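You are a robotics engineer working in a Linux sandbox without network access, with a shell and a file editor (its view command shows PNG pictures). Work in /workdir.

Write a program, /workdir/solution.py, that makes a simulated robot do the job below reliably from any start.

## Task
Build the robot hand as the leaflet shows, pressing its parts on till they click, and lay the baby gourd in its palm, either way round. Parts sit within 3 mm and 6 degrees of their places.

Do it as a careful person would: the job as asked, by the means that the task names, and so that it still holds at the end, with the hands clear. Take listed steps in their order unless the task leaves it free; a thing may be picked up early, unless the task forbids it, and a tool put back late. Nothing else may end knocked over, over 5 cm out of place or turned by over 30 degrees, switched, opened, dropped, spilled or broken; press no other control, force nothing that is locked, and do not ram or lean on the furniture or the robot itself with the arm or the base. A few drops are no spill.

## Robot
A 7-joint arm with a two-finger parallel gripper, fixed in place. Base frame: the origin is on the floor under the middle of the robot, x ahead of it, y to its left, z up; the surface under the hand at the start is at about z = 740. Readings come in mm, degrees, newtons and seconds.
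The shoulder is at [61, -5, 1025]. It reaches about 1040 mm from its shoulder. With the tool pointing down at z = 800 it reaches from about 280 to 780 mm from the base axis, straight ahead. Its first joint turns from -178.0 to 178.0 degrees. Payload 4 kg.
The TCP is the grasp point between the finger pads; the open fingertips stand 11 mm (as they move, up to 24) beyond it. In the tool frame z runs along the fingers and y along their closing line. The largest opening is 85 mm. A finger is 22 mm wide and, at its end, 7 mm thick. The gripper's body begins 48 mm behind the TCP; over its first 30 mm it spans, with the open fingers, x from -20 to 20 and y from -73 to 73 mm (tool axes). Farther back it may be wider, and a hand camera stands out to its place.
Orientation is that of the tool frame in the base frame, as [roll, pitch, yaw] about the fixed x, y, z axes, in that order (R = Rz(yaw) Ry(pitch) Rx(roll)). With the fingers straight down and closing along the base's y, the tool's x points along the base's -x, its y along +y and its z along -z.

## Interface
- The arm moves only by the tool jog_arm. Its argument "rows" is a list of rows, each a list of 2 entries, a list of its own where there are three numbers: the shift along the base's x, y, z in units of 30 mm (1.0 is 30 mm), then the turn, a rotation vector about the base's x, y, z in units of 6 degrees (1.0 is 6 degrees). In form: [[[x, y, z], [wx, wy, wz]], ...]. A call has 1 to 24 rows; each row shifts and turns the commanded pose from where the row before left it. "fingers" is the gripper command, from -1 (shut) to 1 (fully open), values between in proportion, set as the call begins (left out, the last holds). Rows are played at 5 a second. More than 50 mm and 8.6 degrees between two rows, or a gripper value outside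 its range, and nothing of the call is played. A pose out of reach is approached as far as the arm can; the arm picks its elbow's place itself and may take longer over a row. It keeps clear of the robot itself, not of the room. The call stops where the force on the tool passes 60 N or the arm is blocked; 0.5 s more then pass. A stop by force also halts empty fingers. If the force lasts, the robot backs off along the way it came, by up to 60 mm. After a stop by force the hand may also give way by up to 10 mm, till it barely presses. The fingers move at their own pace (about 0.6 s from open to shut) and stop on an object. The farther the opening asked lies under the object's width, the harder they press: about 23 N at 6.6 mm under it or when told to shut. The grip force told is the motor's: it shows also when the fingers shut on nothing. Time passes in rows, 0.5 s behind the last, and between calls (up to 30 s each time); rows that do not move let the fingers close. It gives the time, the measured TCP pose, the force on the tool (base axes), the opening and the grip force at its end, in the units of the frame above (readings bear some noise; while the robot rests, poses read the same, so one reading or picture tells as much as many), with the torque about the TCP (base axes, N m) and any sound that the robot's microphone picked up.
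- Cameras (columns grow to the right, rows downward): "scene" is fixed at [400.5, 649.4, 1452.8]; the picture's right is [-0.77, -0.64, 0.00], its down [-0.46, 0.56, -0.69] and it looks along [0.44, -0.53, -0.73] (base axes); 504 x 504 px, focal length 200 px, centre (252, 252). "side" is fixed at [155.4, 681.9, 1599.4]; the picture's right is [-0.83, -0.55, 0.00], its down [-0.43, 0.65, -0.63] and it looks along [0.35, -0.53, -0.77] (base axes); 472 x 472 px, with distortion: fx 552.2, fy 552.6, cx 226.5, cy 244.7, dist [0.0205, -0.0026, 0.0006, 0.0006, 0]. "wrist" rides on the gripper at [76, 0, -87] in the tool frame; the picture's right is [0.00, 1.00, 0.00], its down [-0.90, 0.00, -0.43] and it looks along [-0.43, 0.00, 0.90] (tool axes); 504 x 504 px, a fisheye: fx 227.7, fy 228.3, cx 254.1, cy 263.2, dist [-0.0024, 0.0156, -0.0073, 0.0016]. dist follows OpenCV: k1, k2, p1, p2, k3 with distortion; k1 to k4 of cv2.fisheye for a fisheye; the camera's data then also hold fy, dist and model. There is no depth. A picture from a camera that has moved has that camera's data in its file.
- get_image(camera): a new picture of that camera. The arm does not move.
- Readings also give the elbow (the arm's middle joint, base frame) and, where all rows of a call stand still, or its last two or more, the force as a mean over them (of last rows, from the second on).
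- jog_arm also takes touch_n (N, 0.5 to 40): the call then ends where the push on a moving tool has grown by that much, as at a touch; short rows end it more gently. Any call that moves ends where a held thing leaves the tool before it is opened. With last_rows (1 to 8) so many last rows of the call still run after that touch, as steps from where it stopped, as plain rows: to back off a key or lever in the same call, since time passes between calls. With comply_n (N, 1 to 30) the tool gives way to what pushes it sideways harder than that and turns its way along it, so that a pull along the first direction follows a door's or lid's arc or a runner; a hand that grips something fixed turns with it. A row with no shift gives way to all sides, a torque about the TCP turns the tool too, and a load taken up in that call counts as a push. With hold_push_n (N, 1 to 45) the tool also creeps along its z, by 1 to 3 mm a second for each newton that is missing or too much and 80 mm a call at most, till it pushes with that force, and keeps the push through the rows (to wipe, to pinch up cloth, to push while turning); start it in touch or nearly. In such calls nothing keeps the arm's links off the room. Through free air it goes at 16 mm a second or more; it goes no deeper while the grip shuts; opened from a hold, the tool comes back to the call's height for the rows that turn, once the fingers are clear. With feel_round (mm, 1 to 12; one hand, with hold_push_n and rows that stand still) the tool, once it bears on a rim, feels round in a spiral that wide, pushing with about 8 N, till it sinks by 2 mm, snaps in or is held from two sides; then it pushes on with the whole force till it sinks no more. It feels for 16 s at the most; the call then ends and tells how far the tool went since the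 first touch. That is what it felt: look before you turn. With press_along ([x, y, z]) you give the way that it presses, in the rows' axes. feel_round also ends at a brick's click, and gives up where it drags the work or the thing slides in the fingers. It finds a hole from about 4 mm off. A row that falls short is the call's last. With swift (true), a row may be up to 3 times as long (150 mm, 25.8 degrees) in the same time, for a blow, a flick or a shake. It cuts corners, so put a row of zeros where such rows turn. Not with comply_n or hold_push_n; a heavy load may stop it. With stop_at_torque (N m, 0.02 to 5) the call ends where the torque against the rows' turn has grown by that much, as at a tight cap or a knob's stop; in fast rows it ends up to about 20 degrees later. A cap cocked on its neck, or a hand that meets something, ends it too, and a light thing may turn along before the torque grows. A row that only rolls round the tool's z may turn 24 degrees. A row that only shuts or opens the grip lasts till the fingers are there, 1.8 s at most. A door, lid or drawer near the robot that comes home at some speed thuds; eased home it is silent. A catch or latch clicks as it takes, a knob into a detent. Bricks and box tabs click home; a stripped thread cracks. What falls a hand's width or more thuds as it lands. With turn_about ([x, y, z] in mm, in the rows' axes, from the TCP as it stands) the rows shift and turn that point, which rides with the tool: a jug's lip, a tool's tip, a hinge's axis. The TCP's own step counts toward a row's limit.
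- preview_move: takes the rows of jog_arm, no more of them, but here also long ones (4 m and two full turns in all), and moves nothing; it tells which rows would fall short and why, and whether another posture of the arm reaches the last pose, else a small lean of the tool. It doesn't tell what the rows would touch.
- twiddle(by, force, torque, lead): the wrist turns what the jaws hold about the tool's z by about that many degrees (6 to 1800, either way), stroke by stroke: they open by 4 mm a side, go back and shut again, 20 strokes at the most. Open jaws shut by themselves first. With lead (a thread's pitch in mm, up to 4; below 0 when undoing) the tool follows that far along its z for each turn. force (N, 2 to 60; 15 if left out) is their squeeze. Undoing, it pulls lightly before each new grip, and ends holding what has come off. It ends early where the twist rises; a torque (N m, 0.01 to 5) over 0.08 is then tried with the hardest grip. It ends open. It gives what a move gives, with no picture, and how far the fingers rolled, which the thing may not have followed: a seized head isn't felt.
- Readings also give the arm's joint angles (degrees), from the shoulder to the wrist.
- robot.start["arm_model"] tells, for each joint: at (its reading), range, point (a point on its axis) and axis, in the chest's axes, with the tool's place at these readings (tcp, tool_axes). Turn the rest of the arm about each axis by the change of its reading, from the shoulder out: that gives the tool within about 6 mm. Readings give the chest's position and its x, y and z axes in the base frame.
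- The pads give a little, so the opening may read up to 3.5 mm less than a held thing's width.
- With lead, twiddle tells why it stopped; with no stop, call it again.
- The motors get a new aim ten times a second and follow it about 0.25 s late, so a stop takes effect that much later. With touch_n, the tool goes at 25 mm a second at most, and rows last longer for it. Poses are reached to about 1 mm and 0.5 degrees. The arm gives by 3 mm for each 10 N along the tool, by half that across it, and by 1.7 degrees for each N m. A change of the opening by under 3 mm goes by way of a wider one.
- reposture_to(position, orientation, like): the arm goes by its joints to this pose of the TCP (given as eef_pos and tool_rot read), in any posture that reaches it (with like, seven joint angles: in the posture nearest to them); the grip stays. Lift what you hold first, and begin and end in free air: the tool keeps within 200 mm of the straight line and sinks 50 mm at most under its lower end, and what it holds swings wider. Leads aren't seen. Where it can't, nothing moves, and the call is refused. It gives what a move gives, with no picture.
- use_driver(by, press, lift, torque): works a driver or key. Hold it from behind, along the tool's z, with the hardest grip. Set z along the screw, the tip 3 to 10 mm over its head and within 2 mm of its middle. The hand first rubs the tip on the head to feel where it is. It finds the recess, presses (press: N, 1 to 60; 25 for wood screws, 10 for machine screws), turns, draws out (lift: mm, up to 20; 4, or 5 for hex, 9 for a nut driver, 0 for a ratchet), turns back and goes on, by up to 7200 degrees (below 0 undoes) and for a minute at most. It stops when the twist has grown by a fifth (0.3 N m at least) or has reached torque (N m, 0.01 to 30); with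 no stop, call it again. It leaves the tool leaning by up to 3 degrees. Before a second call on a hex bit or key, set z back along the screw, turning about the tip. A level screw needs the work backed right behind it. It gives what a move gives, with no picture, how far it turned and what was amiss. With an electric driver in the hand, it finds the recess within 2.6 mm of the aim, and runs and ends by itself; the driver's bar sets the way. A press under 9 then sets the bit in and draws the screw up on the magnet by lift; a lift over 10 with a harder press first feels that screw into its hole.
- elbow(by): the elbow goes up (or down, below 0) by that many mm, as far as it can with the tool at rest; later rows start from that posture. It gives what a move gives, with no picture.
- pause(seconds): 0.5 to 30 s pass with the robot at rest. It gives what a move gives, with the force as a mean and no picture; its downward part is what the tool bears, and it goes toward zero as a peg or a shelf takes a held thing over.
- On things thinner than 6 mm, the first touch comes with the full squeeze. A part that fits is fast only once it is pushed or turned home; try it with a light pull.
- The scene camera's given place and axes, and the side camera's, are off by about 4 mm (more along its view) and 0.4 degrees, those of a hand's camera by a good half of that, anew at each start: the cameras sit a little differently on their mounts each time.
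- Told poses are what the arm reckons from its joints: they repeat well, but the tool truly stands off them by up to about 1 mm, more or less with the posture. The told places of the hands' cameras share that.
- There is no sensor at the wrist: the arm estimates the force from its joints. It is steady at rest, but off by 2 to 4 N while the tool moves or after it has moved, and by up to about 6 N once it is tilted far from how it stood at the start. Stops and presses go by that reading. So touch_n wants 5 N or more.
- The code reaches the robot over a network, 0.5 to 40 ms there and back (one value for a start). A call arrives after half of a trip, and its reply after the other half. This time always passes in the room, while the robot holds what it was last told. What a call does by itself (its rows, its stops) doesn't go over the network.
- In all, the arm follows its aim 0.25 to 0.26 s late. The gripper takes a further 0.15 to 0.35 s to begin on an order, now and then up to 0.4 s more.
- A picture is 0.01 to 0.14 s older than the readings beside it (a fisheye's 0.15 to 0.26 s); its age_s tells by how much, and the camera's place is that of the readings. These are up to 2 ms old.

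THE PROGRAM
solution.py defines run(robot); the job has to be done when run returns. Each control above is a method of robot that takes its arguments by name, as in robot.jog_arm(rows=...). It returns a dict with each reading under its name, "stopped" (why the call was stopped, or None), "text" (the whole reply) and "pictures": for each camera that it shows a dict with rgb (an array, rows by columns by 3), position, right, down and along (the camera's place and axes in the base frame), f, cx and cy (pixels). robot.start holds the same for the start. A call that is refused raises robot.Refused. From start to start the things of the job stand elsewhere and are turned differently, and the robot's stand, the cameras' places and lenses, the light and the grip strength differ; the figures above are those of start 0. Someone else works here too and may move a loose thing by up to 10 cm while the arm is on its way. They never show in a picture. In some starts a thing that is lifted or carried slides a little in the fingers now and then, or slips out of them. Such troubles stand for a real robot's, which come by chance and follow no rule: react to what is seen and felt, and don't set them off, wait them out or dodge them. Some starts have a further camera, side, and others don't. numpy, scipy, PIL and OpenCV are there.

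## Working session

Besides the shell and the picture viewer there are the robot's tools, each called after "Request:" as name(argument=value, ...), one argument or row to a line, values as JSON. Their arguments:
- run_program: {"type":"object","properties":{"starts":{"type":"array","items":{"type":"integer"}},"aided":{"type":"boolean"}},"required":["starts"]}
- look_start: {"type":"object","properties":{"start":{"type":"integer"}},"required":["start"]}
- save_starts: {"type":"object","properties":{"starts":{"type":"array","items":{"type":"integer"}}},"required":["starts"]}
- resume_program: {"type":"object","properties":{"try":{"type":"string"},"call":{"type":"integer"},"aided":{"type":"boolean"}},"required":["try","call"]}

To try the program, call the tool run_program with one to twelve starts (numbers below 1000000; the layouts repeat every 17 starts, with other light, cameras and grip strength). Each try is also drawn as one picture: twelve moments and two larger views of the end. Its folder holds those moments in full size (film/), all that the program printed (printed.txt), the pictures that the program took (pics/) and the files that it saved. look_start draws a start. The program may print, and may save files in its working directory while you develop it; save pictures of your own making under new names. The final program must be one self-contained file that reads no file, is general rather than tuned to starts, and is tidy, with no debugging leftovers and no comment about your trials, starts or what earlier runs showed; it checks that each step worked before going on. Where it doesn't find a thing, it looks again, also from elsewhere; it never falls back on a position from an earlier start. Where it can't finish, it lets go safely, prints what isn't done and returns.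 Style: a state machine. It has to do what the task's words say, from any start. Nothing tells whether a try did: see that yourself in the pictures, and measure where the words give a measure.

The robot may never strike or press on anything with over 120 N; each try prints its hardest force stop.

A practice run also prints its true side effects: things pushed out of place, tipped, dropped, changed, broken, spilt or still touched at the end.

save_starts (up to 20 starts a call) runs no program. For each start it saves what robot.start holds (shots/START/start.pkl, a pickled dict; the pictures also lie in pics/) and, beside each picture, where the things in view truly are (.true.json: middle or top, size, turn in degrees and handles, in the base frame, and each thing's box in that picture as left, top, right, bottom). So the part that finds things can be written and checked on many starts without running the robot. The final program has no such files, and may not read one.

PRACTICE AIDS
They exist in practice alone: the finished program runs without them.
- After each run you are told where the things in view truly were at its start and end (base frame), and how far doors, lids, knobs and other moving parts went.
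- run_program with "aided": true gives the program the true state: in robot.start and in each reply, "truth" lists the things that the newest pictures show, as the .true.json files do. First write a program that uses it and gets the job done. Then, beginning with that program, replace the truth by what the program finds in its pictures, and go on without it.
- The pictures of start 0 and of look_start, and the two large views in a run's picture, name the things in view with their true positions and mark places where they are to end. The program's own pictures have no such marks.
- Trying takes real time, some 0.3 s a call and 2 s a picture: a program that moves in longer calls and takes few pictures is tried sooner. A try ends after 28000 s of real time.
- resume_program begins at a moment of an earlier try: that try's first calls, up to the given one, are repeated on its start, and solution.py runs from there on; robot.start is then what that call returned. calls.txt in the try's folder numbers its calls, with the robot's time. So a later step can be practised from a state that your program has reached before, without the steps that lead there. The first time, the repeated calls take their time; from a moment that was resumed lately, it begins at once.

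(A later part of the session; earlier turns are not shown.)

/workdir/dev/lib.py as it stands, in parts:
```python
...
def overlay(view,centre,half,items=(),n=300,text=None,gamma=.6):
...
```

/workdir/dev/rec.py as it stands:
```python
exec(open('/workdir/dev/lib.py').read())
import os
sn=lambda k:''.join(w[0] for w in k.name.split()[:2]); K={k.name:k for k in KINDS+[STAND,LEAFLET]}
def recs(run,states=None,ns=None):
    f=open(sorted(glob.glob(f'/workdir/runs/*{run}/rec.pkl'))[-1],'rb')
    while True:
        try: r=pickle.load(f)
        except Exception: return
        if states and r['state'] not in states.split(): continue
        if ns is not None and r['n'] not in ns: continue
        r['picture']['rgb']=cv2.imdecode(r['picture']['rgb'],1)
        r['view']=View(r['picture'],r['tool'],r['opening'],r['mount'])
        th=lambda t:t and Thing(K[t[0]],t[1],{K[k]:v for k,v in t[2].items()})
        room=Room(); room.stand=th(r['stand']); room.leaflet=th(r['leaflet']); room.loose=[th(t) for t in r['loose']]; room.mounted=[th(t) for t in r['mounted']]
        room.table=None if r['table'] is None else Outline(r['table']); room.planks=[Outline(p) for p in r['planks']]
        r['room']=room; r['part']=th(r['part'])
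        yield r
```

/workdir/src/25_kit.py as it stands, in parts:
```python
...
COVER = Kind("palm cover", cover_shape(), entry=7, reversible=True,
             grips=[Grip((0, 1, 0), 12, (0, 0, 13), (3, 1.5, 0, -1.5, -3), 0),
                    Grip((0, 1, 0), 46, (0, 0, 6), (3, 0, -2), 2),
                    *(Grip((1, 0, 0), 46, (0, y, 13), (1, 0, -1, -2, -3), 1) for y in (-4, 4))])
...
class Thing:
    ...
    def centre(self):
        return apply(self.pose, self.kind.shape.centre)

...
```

```bash
cd /workdir && cat > dev/brief.sh <<'E'
# usage: brief.sh run  -> states with picks' grip results
grep -v ' pic ' /workdir/runs/$1/log.txt | awk '/^[a-z]/{st=$1} /^   ->/{print st,$0} /^      #/&&(/fingers.: -1.0/||/stopped/||/heard/){print st,$0}' | sed -E 's/ J \[[^]]*\]//; s/ +/ /g; s/\[\(.*\)\]//' | cut -c1-170
E
bash dev/brief.sh 026_start25 | sed -n 7,60p
```

```text
inspect -> palm cover [ 751.3 -369.9 748.3] yaw 54.8 tilt 0.0  loose 20
make_plan -> FETCH axis [1 0 0] holdcost 1.0 tilt 20 skew 0 open 60 cost 1.3 target [400. 440. 740.] tilt 20
pick #79 5 {'fingers': -1.0} 133.7 [748.8, -367.8, 771.7] [180.0, -20.0, -35.1] F [0.4, -1.3, 1.6] w 48.0
inspect -> palm cover [400.5 440.2 748.3] yaw 60.0 tilt 0.0  loose 20
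make_plan -> FINAL axis [0 1 0] holdcost 0.0 tilt 0 skew 0 open 26 cost 0.0 target [ 534.9 -100.3 788. ] tilt 0
pick #97 5 {'fingers': -1.0} 164.5 [400.3, 439.9, 773.4] [-179.9, -0.2, 59.6] F [-0.2, -0.5, 0.8] w 12.0
present -> slip [ 7.5 13.7]
inspect -> palm cover [400.5 439.9 748.3] yaw 179.7 tilt 0.0  loose 20
make_plan -> FINAL axis [0 1 0] holdcost 0.0 tilt 0 skew 0 open 26 cost 0.0 target [ 534.9 -100.3 788. ] tilt 0
pick #116 5 {'fingers': -1.0} 197.2 [399.7, 440.1, 774.0] [179.8, -0.3, -0.4] F [-0.2, -0.9, 1.4] w 12.0
present #118 21 202.3 [551.3, -41.9, 863.8] [-179.9, -0.1, 73.4] F [0.2, -2.1, 1.4] w 0.0 stopped in row 18: the held thing left the tool; the commanded pose is now the m
search_stand -> None [21. 21. 20. 20. 19. 19. 19. 19. 19. 19. 19. 19.]
inspect -> palm cover [645.7 14.4 755.7] yaw 65.1 tilt 6.2  loose 19
make_plan -> FETCH axis [0 1 0] holdcost 0.0 tilt 6 skew 0 open 26 cost 0.0 target [400. 440. 740.] tilt 0
pick #149 5 {'fingers': -1.0} 255.0 [648.1, 14.3, 782.0] [-175.0, 3.0, 64.8] F [0.9, -1.0, 6.3] w 0.0
inspect -> palm cover [638.3 16.9 757.3] yaw 67.1 tilt 0.0  loose 19
make_plan -> FINAL axis [0 1 0] holdcost 0.0 tilt 0 skew 0 open 26 cost 0.1 target [ 534.9 -100.3 788. ] tilt 0
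pick #163 5 {'fingers': -1.0} 276.5 [639.0, 17.0, 783.2] [-179.8, -0.2, -112.5] F [0.3, -0.3, -0.1] w 0.0
inspect -> palm cover [639.1 16.4 757.3] yaw 66.9 tilt 0.0  loose 19
make_plan -> FETCH axis [1 0 0] holdcost 1.0 tilt 0 skew 0 open 60 cost 1.0 target [400. 440. 740.] tilt 0
pick #175 5 {'fingers': -1.0} 295.3 [642.2, 14.6, 783.2] [179.9, -0.1, -23.1] F [0.1, -1.1, 1.6] w 0.0
inspect -> palm cover [640.2 15.8 754.8] yaw 63.9 tilt 7.0  loose 19
make_plan -> FETCH axis [1 0 0] holdcost 1.0 tilt 13 skew 0 open 60 cost 1.7 target [400. 440. 740.] tilt 20
pick #190 5 {'fingers': -1.0} 322.1 [641.8, 22.4, 783.4] [-178.6, 13.5, 155.5] F [1.1, 6.6, 9.2] w 0.0
inspect -> palm cover [643. 18.8 757.3] yaw 65.8 tilt 0.0  loose 19
make_plan -> FETCH axis [0 1 0] holdcost 0.75 tilt 20 skew 0 open 26 cost 1.1 target [400. 440. 740.] tilt 20
pick #203 5 {'fingers': -1.0} 341.8 [646.2, 26.6, 784.2] [-179.7, 20.2, 65.8] F [-0.4, -0.8, 1.9] w 0.0
inspect -> palm cover [643.4 18.8 757.3] yaw 65.8 tilt 0.0  loose 19
make_plan -> FETCH axis [0 1 0] holdcost 0.75 tilt 20 skew 0 open 26 cost 1.5 target [400. 440. 740.] tilt 20
pick #215 5 {'fingers': -1.0} 363.2 [646.4, 26.5, 783.7] [179.8, -19.7, -114.2] F [-0.1, 0.1, 1.0] w 0.0
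inspect -> palm cover [642.5 19.6 757.3] yaw 66.6 tilt 0.0  loose 19
make_plan -> FETCH axis [0 1 0] holdcost 1.125 tilt 30 skew 0 open 26 cost 1.9 target [400. 440. 740.] tilt 30
pick #227 5 {'fingers': -1.0} 385.1 [637.8, 7.9, 783.8] [-179.9, -29.8, 67.0] F [-0.3, -0.3, -0.1] w 0.0
inspect -> palm cover [641.8 19.1 757.3] yaw 66.6 tilt 0.0  loose 19
make_plan -> FETCH axis [1 0 0] holdcost 1.0 tilt 20 skew 0 open 60 cost 2.3 target [400. 440. 740.] tilt 20
pick #239 5 {'fingers': -1.0} 405.2 [645.5, 18.4, 783.4] [-180.0, -19.9, 156.8] F [0.2, -0.8, 5.5] w 0.0
inspect -> palm cover [641.5 18. 757.3] yaw 66.7 tilt 0.0  loose 19
make_plan -> FETCH axis [0 1 0] holdcost 1.125 tilt 30 skew 14 open 42 cost 3.6 target [400. 440. 740.] tilt 30
pick #255 5 {'fingers': -1.0} 433.4 [633.4, 8.4, 783.5] [-179.7, 29.9, -127.1] F [1.5, 0.3, 0.5] w 0.0
inspect -> palm cover [644.2 17.4 754.6] yaw 70.1 tilt 3.2  loose 19
make_plan -> FETCH axis [1 0 0] holdcost 1.5 tilt 27 skew 0 open 60 cost 3.2 target [400. 440. 740.] tilt 30
pick #268 5 {'fingers': -1.0} 454.7 [639.1, 20.2, 778.4] [179.5, -26.7, -20.3] F [-0.4, 0.6, 2.3] w 0.0
inspect -> palm cover [651.6 3.3 748.3] yaw 61.8 tilt 0.0  loose 19
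make_plan -> FETCH axis [0 1 0] holdcost 0.0 tilt 0 skew 0 open 26 cost 0.0 target [400. 440. 740.] tilt 0
pick #279 11 {'touch_n': 9} 473.4 [653.5, 3.8, 780.3] [179.5, -0.2, 62.0] F [0.1, -1.4, 2.3] w 25.6 stopped in row 11: the force on the tool changed by as much as was ask
inspect -> palm pad [648.2 10.9 751.1] yaw 61.4 tilt 0.0  loose 19
inspect -> finger lower link [726. 17.7 755.9] yaw 80.5 tilt 0.0  loose 19
inspect -> finger motor [349.6 209.2 755.4] yaw 104.8 tilt 0.0  loose 19
inspect -> finger lower link [656.6 204.5 755.9] yaw 174.6 tilt 0.0  loose 19
inspect -> finger motor [649.4 364.5 755.4] yaw 149.3 tilt 0.0  loose 19
inspect -> finger tip [674.8 84.9 756. ] yaw -138.1 tilt 0.0  loose 19
inspect -> finger motor [393.8 42.1 752.2] yaw 80.4 tilt 89.8  loose 19
make_plan -> FETCH axis [1 0 0] holdcost 1.5 tilt 24 skew 14 open 32 cost 7.9 target [384.1 417.6 743.6] tilt 52
pick #327 5 {'fingers': -1.0} 535.6 [390.4, 48.2, 773.6] [-167.1, 20.0, 169.9] F [-1.4, 1.1, 4.5] w 26.0
```

```bash
cd /workdir && export OMP_NUM_THREADS=1; cat > /tmp/a.py <<'E'
exec(open('/workdir/dev/rec.py').read())
ims=[];prev=[]
for r in recs('026_start25','inspect pick'):
    p=r['part']
    if r['state']=='inspect': prev=(prev+[r])[-3:]
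    if p and p.kind is COVER and r['state']=='pick' and p.centre[0]>600 and p.centre[1]>-50:
        ims.append(np.hstack([overlay(q['view'],p.centre,75,[(p.kind.shape,p.pose)],330,str(q['n'])) for q in prev+[r]])); pl=r['planks']
print(len(ims),[np.round(p) for p in pl])
cv2.imwrite('/tmp/o.png',np.vstack([ims[0],ims[2],ims[-1]]))
E
python3 /tmp/a.py
```

```text
11 [array([[414., 325.],
       [414.,  15.],
       [624.,  15.],
       [624., 325.]]), array([[ 404., -251.],
       [ 397., -561.],
       [ 606., -566.],
       [ 614., -256.]])]
```

View /tmp/o.png

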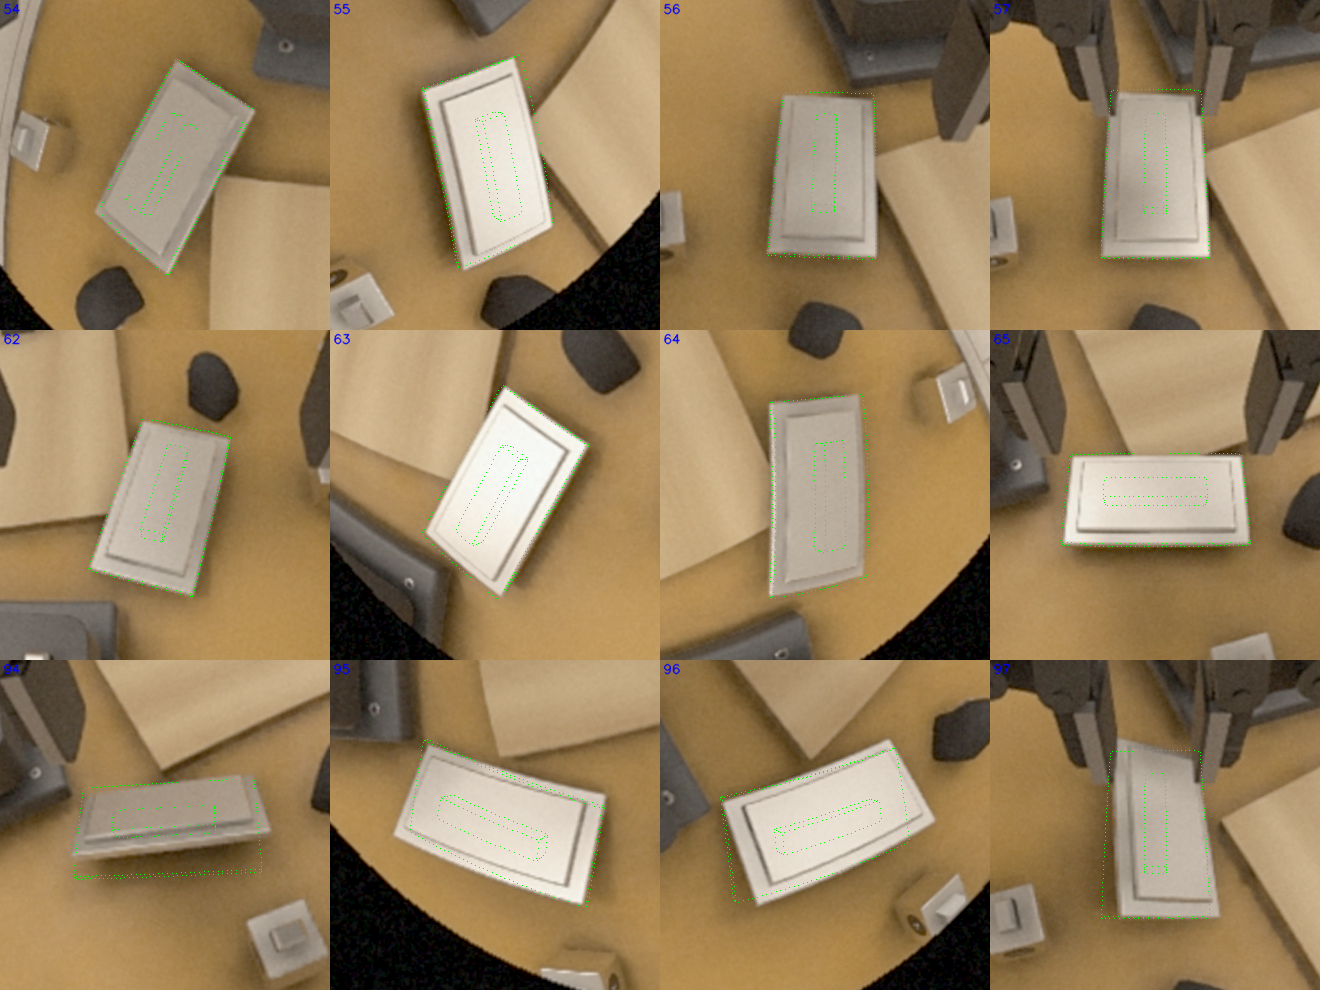

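```bash
cd /workdir && cat src/55_room.py src/60_recognise.py src/65_fallen.py
```

```text
# ---------------------------------------------------------------------------
# What is known of the table and the things on it
# ---------------------------------------------------------------------------

class Grid:
    """A level square of points round a centre."""

    def __init__(self, centre, half, cell):
        self.cell, self.size = cell, 2 * int(half / cell) + 1
        self.corner = np.asarray(centre[:2], float) - cell * (self.size // 2)

    def points(self, z):
        columns, rows = np.meshgrid(np.arange(self.size), np.arange(self.size))
        return np.dstack([self.place(np.dstack([columns, rows])), np.full(rows.shape, z)])

    def place(self, cells):
        return self.corner + self.cell * np.asarray(cells)

    def cells(self, points):
        return np.rint((points[..., :2] - self.corner) / self.cell).astype(np.int32)

    def disc(self, diameter):
        return cv2.getStructuringElement(cv2.MORPH_ELLIPSE, (2 * int(diameter / self.cell / 2) + 1,) * 2)

    def footprint(self, points, margin=0.0):
        mask = np.zeros((self.size, self.size), np.uint8)
        cv2.fillConvexPoly(mask, cv2.convexHull(self.cells(points)), 1)
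        return cv2.dilate(mask, self.disc(2 * margin)) > 0

    def regions(self, mask, width):
        """The places of each connected part of a mask that is so wide or wider, largest first."""
        labels, count = ndimage.label(cv2.morphologyEx(mask.astype(np.uint8), cv2.MORPH_OPEN, self.disc(width)))
        found = [self.place(np.argwhere(labels == label)[:, ::-1]) for label in range(1, count + 1)]
        return sorted(found, key=len, reverse=True)


class Outline:
    """A convex area of the table."""

    def __init__(self, places):
        hull = ConvexHull(places)
        self.corners, self.lines = places[hull.vertices], hull.equations

    def outside(self, points):
        return (points[..., :2] @ self.lines[:, :2].T + self.lines[:, 2]).max(-1)


def blended_classes(views, points):
    """The colour classes at the points over all views, the nearer ones counting more."""
    total = sum(view.classes(points) * (300 / np.linalg.norm(points - view.eye, axis=-1, keepdims=True)) ** 2
                for view in views)
    return total / (total.sum(-1, keepdims=True) + 1e-6)


class Room:
    def __init__(self):
        self.table, self.planks = None, []
        self.stand, self.leaflet = None, None
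        self.loose, self.mounted = [], []

    @property
    def things(self):
        return [thing for thing in (self.stand, self.leaflet) if thing] + self.mounted + self.loose

    def place_stand(self, pose):
        """Sets the stand's pose; what is mounted on it goes along."""
        motion = pose @ inverse(self.stand.pose) if self.stand else np.eye(4)
        self.stand = Thing(STAND, pose)
        for thing in self.mounted:
            thing.pose = motion @ thing.pose

    def is_by_stand(self, place):
        return Outline(self.stand.corners[:, :2]).outside(place) < 40

    def ground(self, points):
        heights = np.full(points.shape[:-1], TABLE_Z)
        for plank in self.planks:
            heights[plank.outside(points) < 0] = PLANK_Z
        return heights

    def is_even(self, points):
        return np.ptp(self.ground(points)) == 0

    def lowered(self, shape, pose):
        """The pose moved up or down till the shape touches the table or a plank."""
        points = apply(pose, shape.edge_points)
        return shift(0, 0, (self.ground(points) - points[:, 2]).max()) @ pose

    def height_over_ground(self, points):
        low = points[points[:, 2] < points[:, 2].min() + PLANK_Z - TABLE_Z]
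        return min([low[:, 2].min() - TABLE_Z]
                   + [np.maximum(low[:, 2] - PLANK_Z, plank.outside(low)).min() for plank in self.planks])

    def clearance(self, points, besides=None, limit=25.0):
        """How near the points come to the things, up to a limit."""
        low, high = points.min(0), points.max(0)
        for thing in self.things:
            shape, centre = thing.kind.shape, thing.centre
            if thing is not besides and np.linalg.norm(centre - np.clip(centre, low, high)) < shape.radius + limit:
                limit = shape.distance(apply(inverse(thing.pose), points), limit)
        return limit

    def downhill(self, place, distance):
        """The way off a plank, if the place is within the distance of its edge."""
        for plank in self.planks:
            heights = plank.lines[:, :2] @ place[:2] + plank.lines[:, 2]
            if abs(heights.max()) < distance:
                return np.append(plank.lines[heights.argmax(), :2], 0)
        return None


# ---------------------------------------------------------------------------
# Telling what lies at a spot, and how
# ---------------------------------------------------------------------------

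# How much each colour class in a picture speaks for a surface. Metal that faces sideways mirrors the table.
LIKENESS = {
    #          table  wood black  grey light orange green
    "black":  (-1.0, -1.0, 1.0, 0.5, -0.3, -0.3, -0.3),
    "grey":   (-1.0, -1.0, 0.5, 1.0, 0.4, -0.3, -0.5),
    "pale":   (-1.0, -0.5, -0.3, 0.8, 1.0, -0.5, -0.5),
    "metal":  (-1.0, -0.8, -0.3, 0.3, 1.0, -0.3, -0.3),
    "mirror": (0.0, 0.0, -0.3, 0.3, 0.7, -0.3, 0.0),
    "orange": (-1.0, -1.0, -0.5, -0.5, -0.5, 1.2, -0.5),
    "green":  (-1.0, -1.0, -0.3, -0.3, -0.3, -0.5, 1.0),
    "paper":  (-9.0, -3.0, 1.0, 1.0, 1.0, 1.0, 1.0),
}
SURFACES = list(LIKENESS)


@lru_cache(maxsize=None)
def skin_of(shape, stride):
    """Every so many points of a shape's faces, with their areas and the numbers of their surfaces."""
    surfaces = np.array([SURFACES.index(colour) for colour in shape.skin_colours[::stride]])
    return np.float32(shape.skin[::stride]), np.float32(shape.skin_areas[::stride] * stride), surfaces


def cast(points, eye, level):
    """Where the sight lines through the points meet a level plane."""
    return eye + (points - eye) * (eye[2] - level) / np.maximum(eye[2] - points[..., 2:], 20)


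def unexplained(view, grid, level, room, known):
    """The colour classes on a level plane; blank where known things show, or the floor."""
    telling = grid.footprint(cast(np.insert(room.table.corners, 2, TABLE_Z, axis=1), view.eye, level))
    for thing in known:
        telling &= ~grid.footprint(cast(thing.corners, view.eye, level), 15 if thing.kind is LEAFLET else 1.5)
    return view.classes(grid.points(level)) * telling[..., None]


class Spot:
    """What some views show round a place, besides the known things."""

    def __init__(self, views, centre, half, cell, room, known):
        self.views, self.level, self.grid = views, centre[2], Grid(centre, half, cell)
        likeness = np.float32(list(LIKENESS.values()))
        self.evidence = [(likeness @ unexplained(view, self.grid, self.level, room, known).reshape(-1, 7).T).ravel()
                         for view in views]

    def scores(self, shape, poses, steps=((0, 0),), stride=1):
        """The area that bears out the shape less that against it, for each pose and shift in cells."""
        skin, areas, surfaces = skin_of(shape, stride)
        poses = np.float32(poses)
        points = skin @ poses[:, :3, :3].transpose(0, 2, 1) + poses[:, None, :3, 3]
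        areas = areas @ poses[:, :3, :3].transpose(0, 2, 1)
        mirrors = (surfaces == SURFACES.index("metal")) & (unit(areas)[..., 2] < 0.6)
        layers = np.where(mirrors, SURFACES.index("mirror"), surfaces) * self.grid.size ** 2
        offsets = np.array(steps) @ (1, self.grid.size)
        total = np.zeros((len(poses), len(offsets)))
        for view, evidence in zip(self.views, self.evidence):
            sight = np.float32(view.eye) - points
            facing = np.einsum("pni,pni->pn", sight, areas)
            pose_ids, point_ids = np.nonzero(facing > 0)
            drop = np.maximum(sight[pose_ids, point_ids, 2], 20)
            weights = facing[pose_ids, point_ids] * (view.eye[2] - self.level) ** 2 / drop ** 3
            cells = self.grid.cells(cast(points[pose_ids, point_ids], view.eye, self.level))
            weights *= ((cells >= 0) & (cells < self.grid.size)).all(1)
            index = layers[pose_ids, point_ids] + cells @ (1, self.grid.size)
            for k, offset in enumerate(offsets):
                total[:, k] += np.bincount(pose_ids, weights * evidence.take(index + offset, mode="clip"), len(poses))
        return total / len(self.views)

    def best_poses(self, shape, poses, count, pitch=3, span=2):
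        """The likeliest few of the poses, each shifted to where it fits best, with their scores."""
        steps = pitch * np.array(list(itertools.product(range(-span, span + 1), repeat=2)))
        scores = self.scores(shape, poses, steps, stride=3)
        best = []
        for i in np.argsort(-scores.max(1)):
            if all(np.sum(poses[i][:3, :3] * pose[:3, :3]) < 2.6 for _, pose in best):
                best.append((scores[i].max(), shift(self.grid.cell * steps[scores[i].argmax()], 0) @ poses[i]))
            if len(best) == count:
                break
        return best


def resting_poses(kind, place, room):
    """Ways in which a part may lie at a place: on any of its faces, or leaning on a plank's edge."""
    downhill = room.downhill(place, kind.shape.radius)
    leans = [np.eye(4)]
    if downhill is not None:
        leans += [turn(np.cross(UP, downhill) * rise / kind.shape.radius) for rise in (280, 560)]
    return [room.lowered(kind.shape, shift(place[:2], 0) @ lean @ yawed(yaw) @ rest @ shift(-kind.shape.centre))
            for lean in leans for rest in kind.rests for yaw in range(0, 180 if kind.reversible else 360, 15)]


def merit(spot, shape, pose):
    borne, whole = edge_support(spot.views, shape, pose)
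    return spot.scores(shape, [pose])[0, 0] + 3.0 * (borne - 0.3 * whole)


def levelled(shape, pose):
    """The pose stood upright about the shape's centre."""
    return frame(pose[:3, 1] * (1, 1, 0), UP, apply(pose, shape.centre)) @ shift(-shape.centre)


def fit_resting(views, kind, guess, room):
    """Fits a part from a guess. Gives its pose, and a penalty if it could hardly rest like that."""
    shape = kind.shape
    pose = fit_edges(views, shape, guess, (3, 2, 1.5), FLAT_STEPS)
    pose = fit_edges(views, shape, pose, (1.5, 1.2, 1, 0.8))
    if kind is GOURD:
        return frame(np.cross(UP, pose[:3, 0]), pose[:3, 2], pose[:3, 3]), 0.0
    if tilt_of(pose) < (30 if room.is_even(apply(pose, shape.edge_points)) else 3):
        return fit_edges(views, shape, room.lowered(shape, levelled(shape, pose)), (1.5, 1, 0.8), FLAT_STEPS), 0.0
    hovering = abs(room.lowered(shape, pose)[2, 3] - pose[2, 3])
    return pose, 20 * max(0, hovering - 2) + 5 * max(0, angle_between(pose[2, :3], guess[2, :3]) - 7)


def recognise(spot, seeds, room):
    """The thing that best explains a spot. The seeds give a place for each kind to be tried."""
    guesses = [(score, kind, pose) for kind, place in seeds.items()
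               for score, pose in spot.best_poses(kind.shape, resting_poses(kind, place, room), 8)]
    guesses.sort(key=lambda guess: -guess[0])
    fits = []
    for _, kind, guess in guesses[:20]:
        pose, penalty = fit_resting(spot.views, kind, guess, room)
        fits.append((merit(spot, kind.shape, pose) - penalty, kind, pose))
    fits.sort(key=lambda fit: fit[0])
    thing = Thing(*fits[-1][1:], {kind: value for value, kind, _ in fits})
    thing.certain = not any(value > 0.97 * fits[-1][0] for value, kind, pose in fits
                            if kind is not thing.kind or (gap(pose, thing.pose)[1] > 45 and not kind.reversible))
    recognise.fits = fits; thing.fits = fits
    return thing


def views_of_place(views, place, count=5):
    """The nearest views that show all round a place."""
    rim = place + np.insert(22 * ring(8), 2, 0, axis=1)
    return sorted((view for view in views if view.shows(rim).all()),
                  key=lambda view: np.linalg.norm(view.eye - place))[:count]


def filled_cells(views, grid, room):
    """The cells of a grid in which nearly all views agree that something unknown stands."""
    filled = np.zeros((grid.size, grid.size), bool)
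    for level in TABLE_Z + np.array([8, 16, 25, 34]):
        seen = foreign = 0
        for view in views:
            classes = unexplained(view, grid, level, room, room.things)
            nearness = (300 / np.linalg.norm(grid.points(level) - view.eye, axis=-1)) ** 2
            seen, foreign = seen + classes.sum(-1) * nearness, foreign + classes[..., BLACK:].sum(-1) * nearness
        filled |= foreign > 0.7 * seen + 0.15
    for thing in room.things:
        filled &= ~grid.footprint(thing.corners, 4)
    return filled & (room.table.outside(grid.points(0)) < -6)


def find_parts(views, grid, room):
    """The things that the views show on the table within a grid, besides those that the room knows."""
    filled = filled_cells(views, grid, room)
    found = []
    while (regions := grid.regions(filled, 12)) and len(found) < 40:
        region = regions[0]
        area = len(region) * grid.cell ** 2
        seeds = {kind: densest(region, kind.shape.radius) for kind in KINDS
                 if kind in FINGER + THUMB or area > 0.6 * kind.shape.radius ** 2}
        centre = np.append(np.mean(list(seeds.values()), 0), TABLE_Z + 20)
        near = views_of_place(views, centre)
        filled &= ~grid.footprint(seeds[FINGER[0]][None], 14)
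        if len(near) < 2:
            continue
        half = max(np.linalg.norm(place - centre[:2]) + kind.shape.radius for kind, place in seeds.items()) + 25
        thing = recognise(Spot(near, centre, half, 1.0, room, room.things + found), seeds, room)
        if thing.merits[thing.kind] > 200:
            found.append(thing)
            filled &= ~grid.footprint(thing.corners, 8)
    return found


def presence(view, thing, room):
    """How well one view bears out a loose thing where it is believed to be: about 1 at best, below 0 if not at all."""
    shape = thing.kind.shape
    others = [other for other in (room.stand, room.leaflet, *room.mounted) if other is not thing]
    spot = Spot([view], thing.centre, 1.6 * shape.radius, 1.5, room, others)
    score = spot.scores(shape, [thing.pose])[0, 0]
    spot.evidence = [abs(evidence) for evidence in spot.evidence]
    return (score + 20) / (spot.scores(shape, [thing.pose])[0, 0] + 20)


def confirm_pose(view, earlier_views, thing, room):
    """A thing's pose refined with one more view, or None if that view shows it to have moved."""
    shape, blockers = thing.kind.shape, [other for other in room.things if other is not thing]
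    alone = fit_edges([view], shape, thing.pose, (3, 2, 1.5, 1), FLAT_STEPS, blockers)
    if (presence(view, thing, room) < 0.3 or np.greater(gap(alone, thing.pose), (3.5, 6)).any()
            or edge_share([view], shape, alone, blockers) < 0.5 * edge_share(earlier_views, shape, thing.pose, blockers)):
        return None
    return fit_edges([*earlier_views, view], shape, thing.pose, (1.5, 1, 0.8), FLAT_STEPS, blockers)


def update_room(views, grid, room):
    """Forgets the loose things that the views show to be gone, and adds those that are new."""
    def is_gone(thing):
        near = views_of_place(views, thing.centre, 3)
        return len(near) > 1 and np.mean([presence(view, thing, room) for view in near]) < -0.1

    room.loose = [thing for thing in room.loose if not is_gone(thing)]
    found = find_parts(views, grid, room)
    room.loose += found
    return found


def densest(places, radius):
    """The middle of the thickest cluster, of about that radius, among the places."""
    some = places[::len(places) // 150 + 1]
    near = np.linalg.norm(some[:, None] - places, axis=2) < radius
    return places[near[near.sum(1).argmax()]].mean(0)


def map_table(views, room):
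    """Finds the table, its planks, the leaflet and the stand in views from high up."""
    grid = Grid((450, 0), 1150, 4.0)
    classes = blended_classes(views, grid.points(PLANK_Z - 3))
    tables = grid.regions(classes[..., TABLE] + classes[..., WOOD] > 0.6, 20)
    if not tables:
        return
    room.table = Outline(tables[0])
    inside = room.table.outside(grid.points(0)) < -8
    room.planks = [find_plank(views, places) for places in grid.regions(inside & (classes[..., WOOD] > 0.5), 16)
                   if len(places) > 1000]
    dark = classes[..., BLACK] + classes[..., GREY]
    for places in grid.regions(cv2.blur(classes[..., LIGHT] * inside, (15, 15)) > 0.4, 80)[:1]:
        room.leaflet = find_leaflet(views, places, room)
        inside &= ~grid.footprint(room.leaflet.corners)
    for places in grid.regions(cv2.blur(dark * inside, (25, 25)) > 0.55, 40)[:1]:
        room.place_stand(find_stand(views, places.mean(0), room))


def find_plank(views, places):
    centre, (width, height), angle = cv2.minAreaRect(np.float32(places))
    pose = shift(centre, PLANK_Z) @ yawed(angle + 90 * (height > width))
    pose = fit_edges(views, PLANK_TOP, pose, (16, 12, 8, 5, 3, 3), FLAT_STEPS)
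    return Outline(apply(pose, PLANK_TOP.corners)[:, :2])


def find_leaflet(views, places, room):
    shape, centre = LEAFLET.shape, np.append(places.mean(0), TABLE_Z)
    spot = Spot(views, centre, 600, 4.0, room, [])
    poses = [shift(centre) @ yawed(bearing(centre) + yaw) @ shift(-120, 0, 0) for yaw in range(-60, 61, 3)]
    pose = spot.best_poses(shape, poses, 1, pitch=4, span=9)[0][1]
    pose = spot.best_poses(shape, [pose @ yawed(yaw) for yaw in range(-6, 7)], 1, pitch=1, span=6)[0][1]
    return Thing(LEAFLET, fit_edges(views, shape, pose, (12, 8, 5, 3), FLAT_STEPS))


def find_stand(views, place, room):
    shape = STAND.shape
    spot = Spot(views, np.append(place, TABLE_Z + 30), 200, 2.0, room, [])
    guesses = spot.best_poses(shape, [shift(place, TABLE_Z) @ yawed(yaw) for yaw in range(0, 360, 6)], 4, 2, 7)
    poses = [fit_edges(views, shape, pose, (8, 6, 4, 3, 2), FLAT_STEPS) for _, pose in guesses]
    return max(poses, key=lambda pose: edge_support(views, shape, pose)[0])


def calibrate(views, pose, blockers=()):
    """The wrist camera's mount and the stand's pose that together fit views of it from all round."""
    mount, drift = CAMERA_MOUNT, np.zeros(9)
    stiffness = np.array([0.1, 0.1, 0.1, 3, 3, 3, 300, 300, 300])
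    for reach in (4, 3, 2, 1.5, 1, 0.8, 0.8):
        pivot = pose[:3, 3]
        normal, pull = np.diag(stiffness), -stiffness * drift
        for view in views:
            view.remount(mount)
            match = EdgeMatch(view, STAND.shape, pose, reach, blockers)
            to_base = np.kron(np.eye(2), view.tool[:3, :3])
            rows = np.hstack([match.jacobian(pivot) @ FLAT_STEPS, -match.jacobian(view.eye) @ to_base])
            normal = normal + rows.T * match.weights() @ rows
            pull = pull + rows.T * match.weights() @ match.offsets
        step = np.linalg.solve(normal, pull)
        drift[3:] += step[3:]
        pose, mount = nudged(pose, FLAT_STEPS @ step[:3], pivot), nudged(mount, step[3:], mount[:3, 3])
    return mount, pose


# ---------------------------------------------------------------------------
# Finding a part that has fallen onto the stand, where its colours don't stand out
# ---------------------------------------------------------------------------

EDGE_WAYS = 6


def without_known_edges(view, things):
    masked = copy.copy(view)
    masked.usable = view.usable.copy()
    for thing in things:
        shape = thing.kind.shape
        seen = shape.visible_edges(apply(inverse(thing.pose), view.eye))
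        others = [other for other in things if other is not thing]
        seen = seen[~hidden_by(others, apply(thing.pose, shape.edge_points[seen]) + UP, view.eye)]
        ends = shape.edge_points[seen, None] + shape.edge_spans[seen, None] * [[-0.5], [0.5]]
        cv2.polylines(masked.usable, list(view.project(apply(thing.pose, ends)).round().astype(np.int32)), False, 0, 3)
    return masked


def edge_layers(view):
    """How clear an edge each pixel has, for each of the ways in which an edge may run."""
    right, down = (cv2.Sobel(view.tones, -1, *order, ksize=1) for order in ((1, 0), (0, 1)))
    angles = np.arange(EDGE_WAYS) * np.pi / EDGE_WAYS
    slopes = np.array([np.linalg.norm(down * np.cos(angle) - right * np.sin(angle), axis=2) for angle in angles])
    steepest = slopes.max(0) + 1e-3
    crests = steepest > 0.8 * cv2.dilate(steepest, None)
    return np.float32(clarity_of(steepest, view.tones.mean(2)) * crests * (view.usable > 0) * (slopes / steepest) ** 4)


def edgy_places(views, layers, shape, room, count=6):
    """The places on and round the stand at which the views show the most edges."""
    ticks = np.mgrid[-108:109:4, -116:117:4, 8:110:4].reshape(3, -1).T
    places = apply(room.stand.pose, ticks)
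    space = np.min([places[:, 2] - TABLE_Z] + [thing.kind.shape.outside(apply(inverse(thing.pose), places))
                                               for thing in room.things], 0)
    places = places[abs(space - shape.half_size.min() - 2) < 5]
    votes = seen = 0
    for view, layer in zip(views, layers):
        width = 0.5 * shape.radius * view.focal[0] / np.linalg.norm(room.stand.centre - view.eye)
        shown = view.shows(places) & ~hidden_by(room.things, places, view.eye)
        votes = votes + shown * np.sqrt(lookup(cv2.GaussianBlur(layer.max(0) ** 2, None, width), view.project(places)))
        seen = seen + shown
    return spread_out(places[np.argsort(-votes / (seen + 1))], 0.7 * shape.radius, count)


def poses_on_edges(views, layers, shape, place, room, count=5):
    """The poses near a place, turned any way, whose edges fall best on those of the views."""
    turns = Rotation.random(3000, 0).as_matrix()
    steps = 0.18 * shape.radius * np.mgrid[-1.5:2, -1.5:2, -1:2].reshape(3, -1).T
    some = slice(None, None, len(shape.edge_points) // 120 + 1)
    scores = np.zeros((len(turns), len(steps)))
    for view, layer in zip(views, layers):
        if hidden_by(room.things, place[None], view.eye)[0]:
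            continue
        sights = (view.eye - place) @ turns
        left, right = sights @ shape.edge_left[some].T > 0, sights @ shape.edge_right[some].T > 0
        turn_ids, edge_ids = np.nonzero(np.where(shape.edge_sharp[some], left | right, left ^ right))
        to_pixels = ((view.project(place + np.eye(3)) - view.project(place)).T @ turns)[turn_ids]
        points, spans = (np.einsum("nij,nj->ni", to_pixels, vectors[some][edge_ids])
                         for vectors in (shape.edge_points - shape.centre, shape.edge_spans))
        ways = np.rint(np.arctan2(spans[:, 1], spans[:, 0]) * EDGE_WAYS / np.pi).astype(int) % EDGE_WAYS
        strides, lengths = (1, layer.shape[2]), np.linalg.norm(spans, axis=1)
        index = ways * layer[0].size + np.rint(points).astype(int) @ strides
        for k, offset in enumerate(np.rint(view.project(place + steps)).astype(int) @ strides):
            scores[:, k] += np.bincount(turn_ids, lengths * (layer.take(index + offset, mode="clip") - 0.15), len(turns))
    poses = []
    for i in np.argsort(-scores.max(1))[:count]:
        poses.append(frame(turns[i, :, 1], turns[i, :, 2], place + steps[scores[i].argmax()]) @ shift(-shape.centre))
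    return poses


def find_fallen(views, kind, room):
    """A part of this kind that lies on or against the stand, if the views show one."""
    shape, blockers = kind.shape, [room.stand, *room.mounted]
    masked = [without_known_edges(view, room.things) for view in views]
    layers = [edge_layers(view) for view in masked]
    widened = [ndimage.gaussian_filter(ndimage.maximum_filter(layer, (1, size, size)), (0, size / 3, size / 3))
               for layer in layers for size in [2 * round(shape.radius / 14) + 1]]
    fits = []
    for place in edgy_places(views, layers, shape, room):
        for pose in poses_on_edges(views, widened, shape, place, room):
            pose = fit_edges(masked, shape, pose, np.geomspace(shape.radius / 7, shape.fuzz, 7), blockers=blockers)
            borne, whole = edge_support(masked, shape, pose, blockers)
            if room.clearance(apply(pose, shape.skin)) > -3:
                fits.append((borne / (whole + shape.radius / 2), pose))
    share, pose = max(fits, key=lambda fit: fit[0], default=(0, None))
    find_fallen.fits = fits
    return Thing(kind, pose, {kind: share}) if share > 0.3 else None
```

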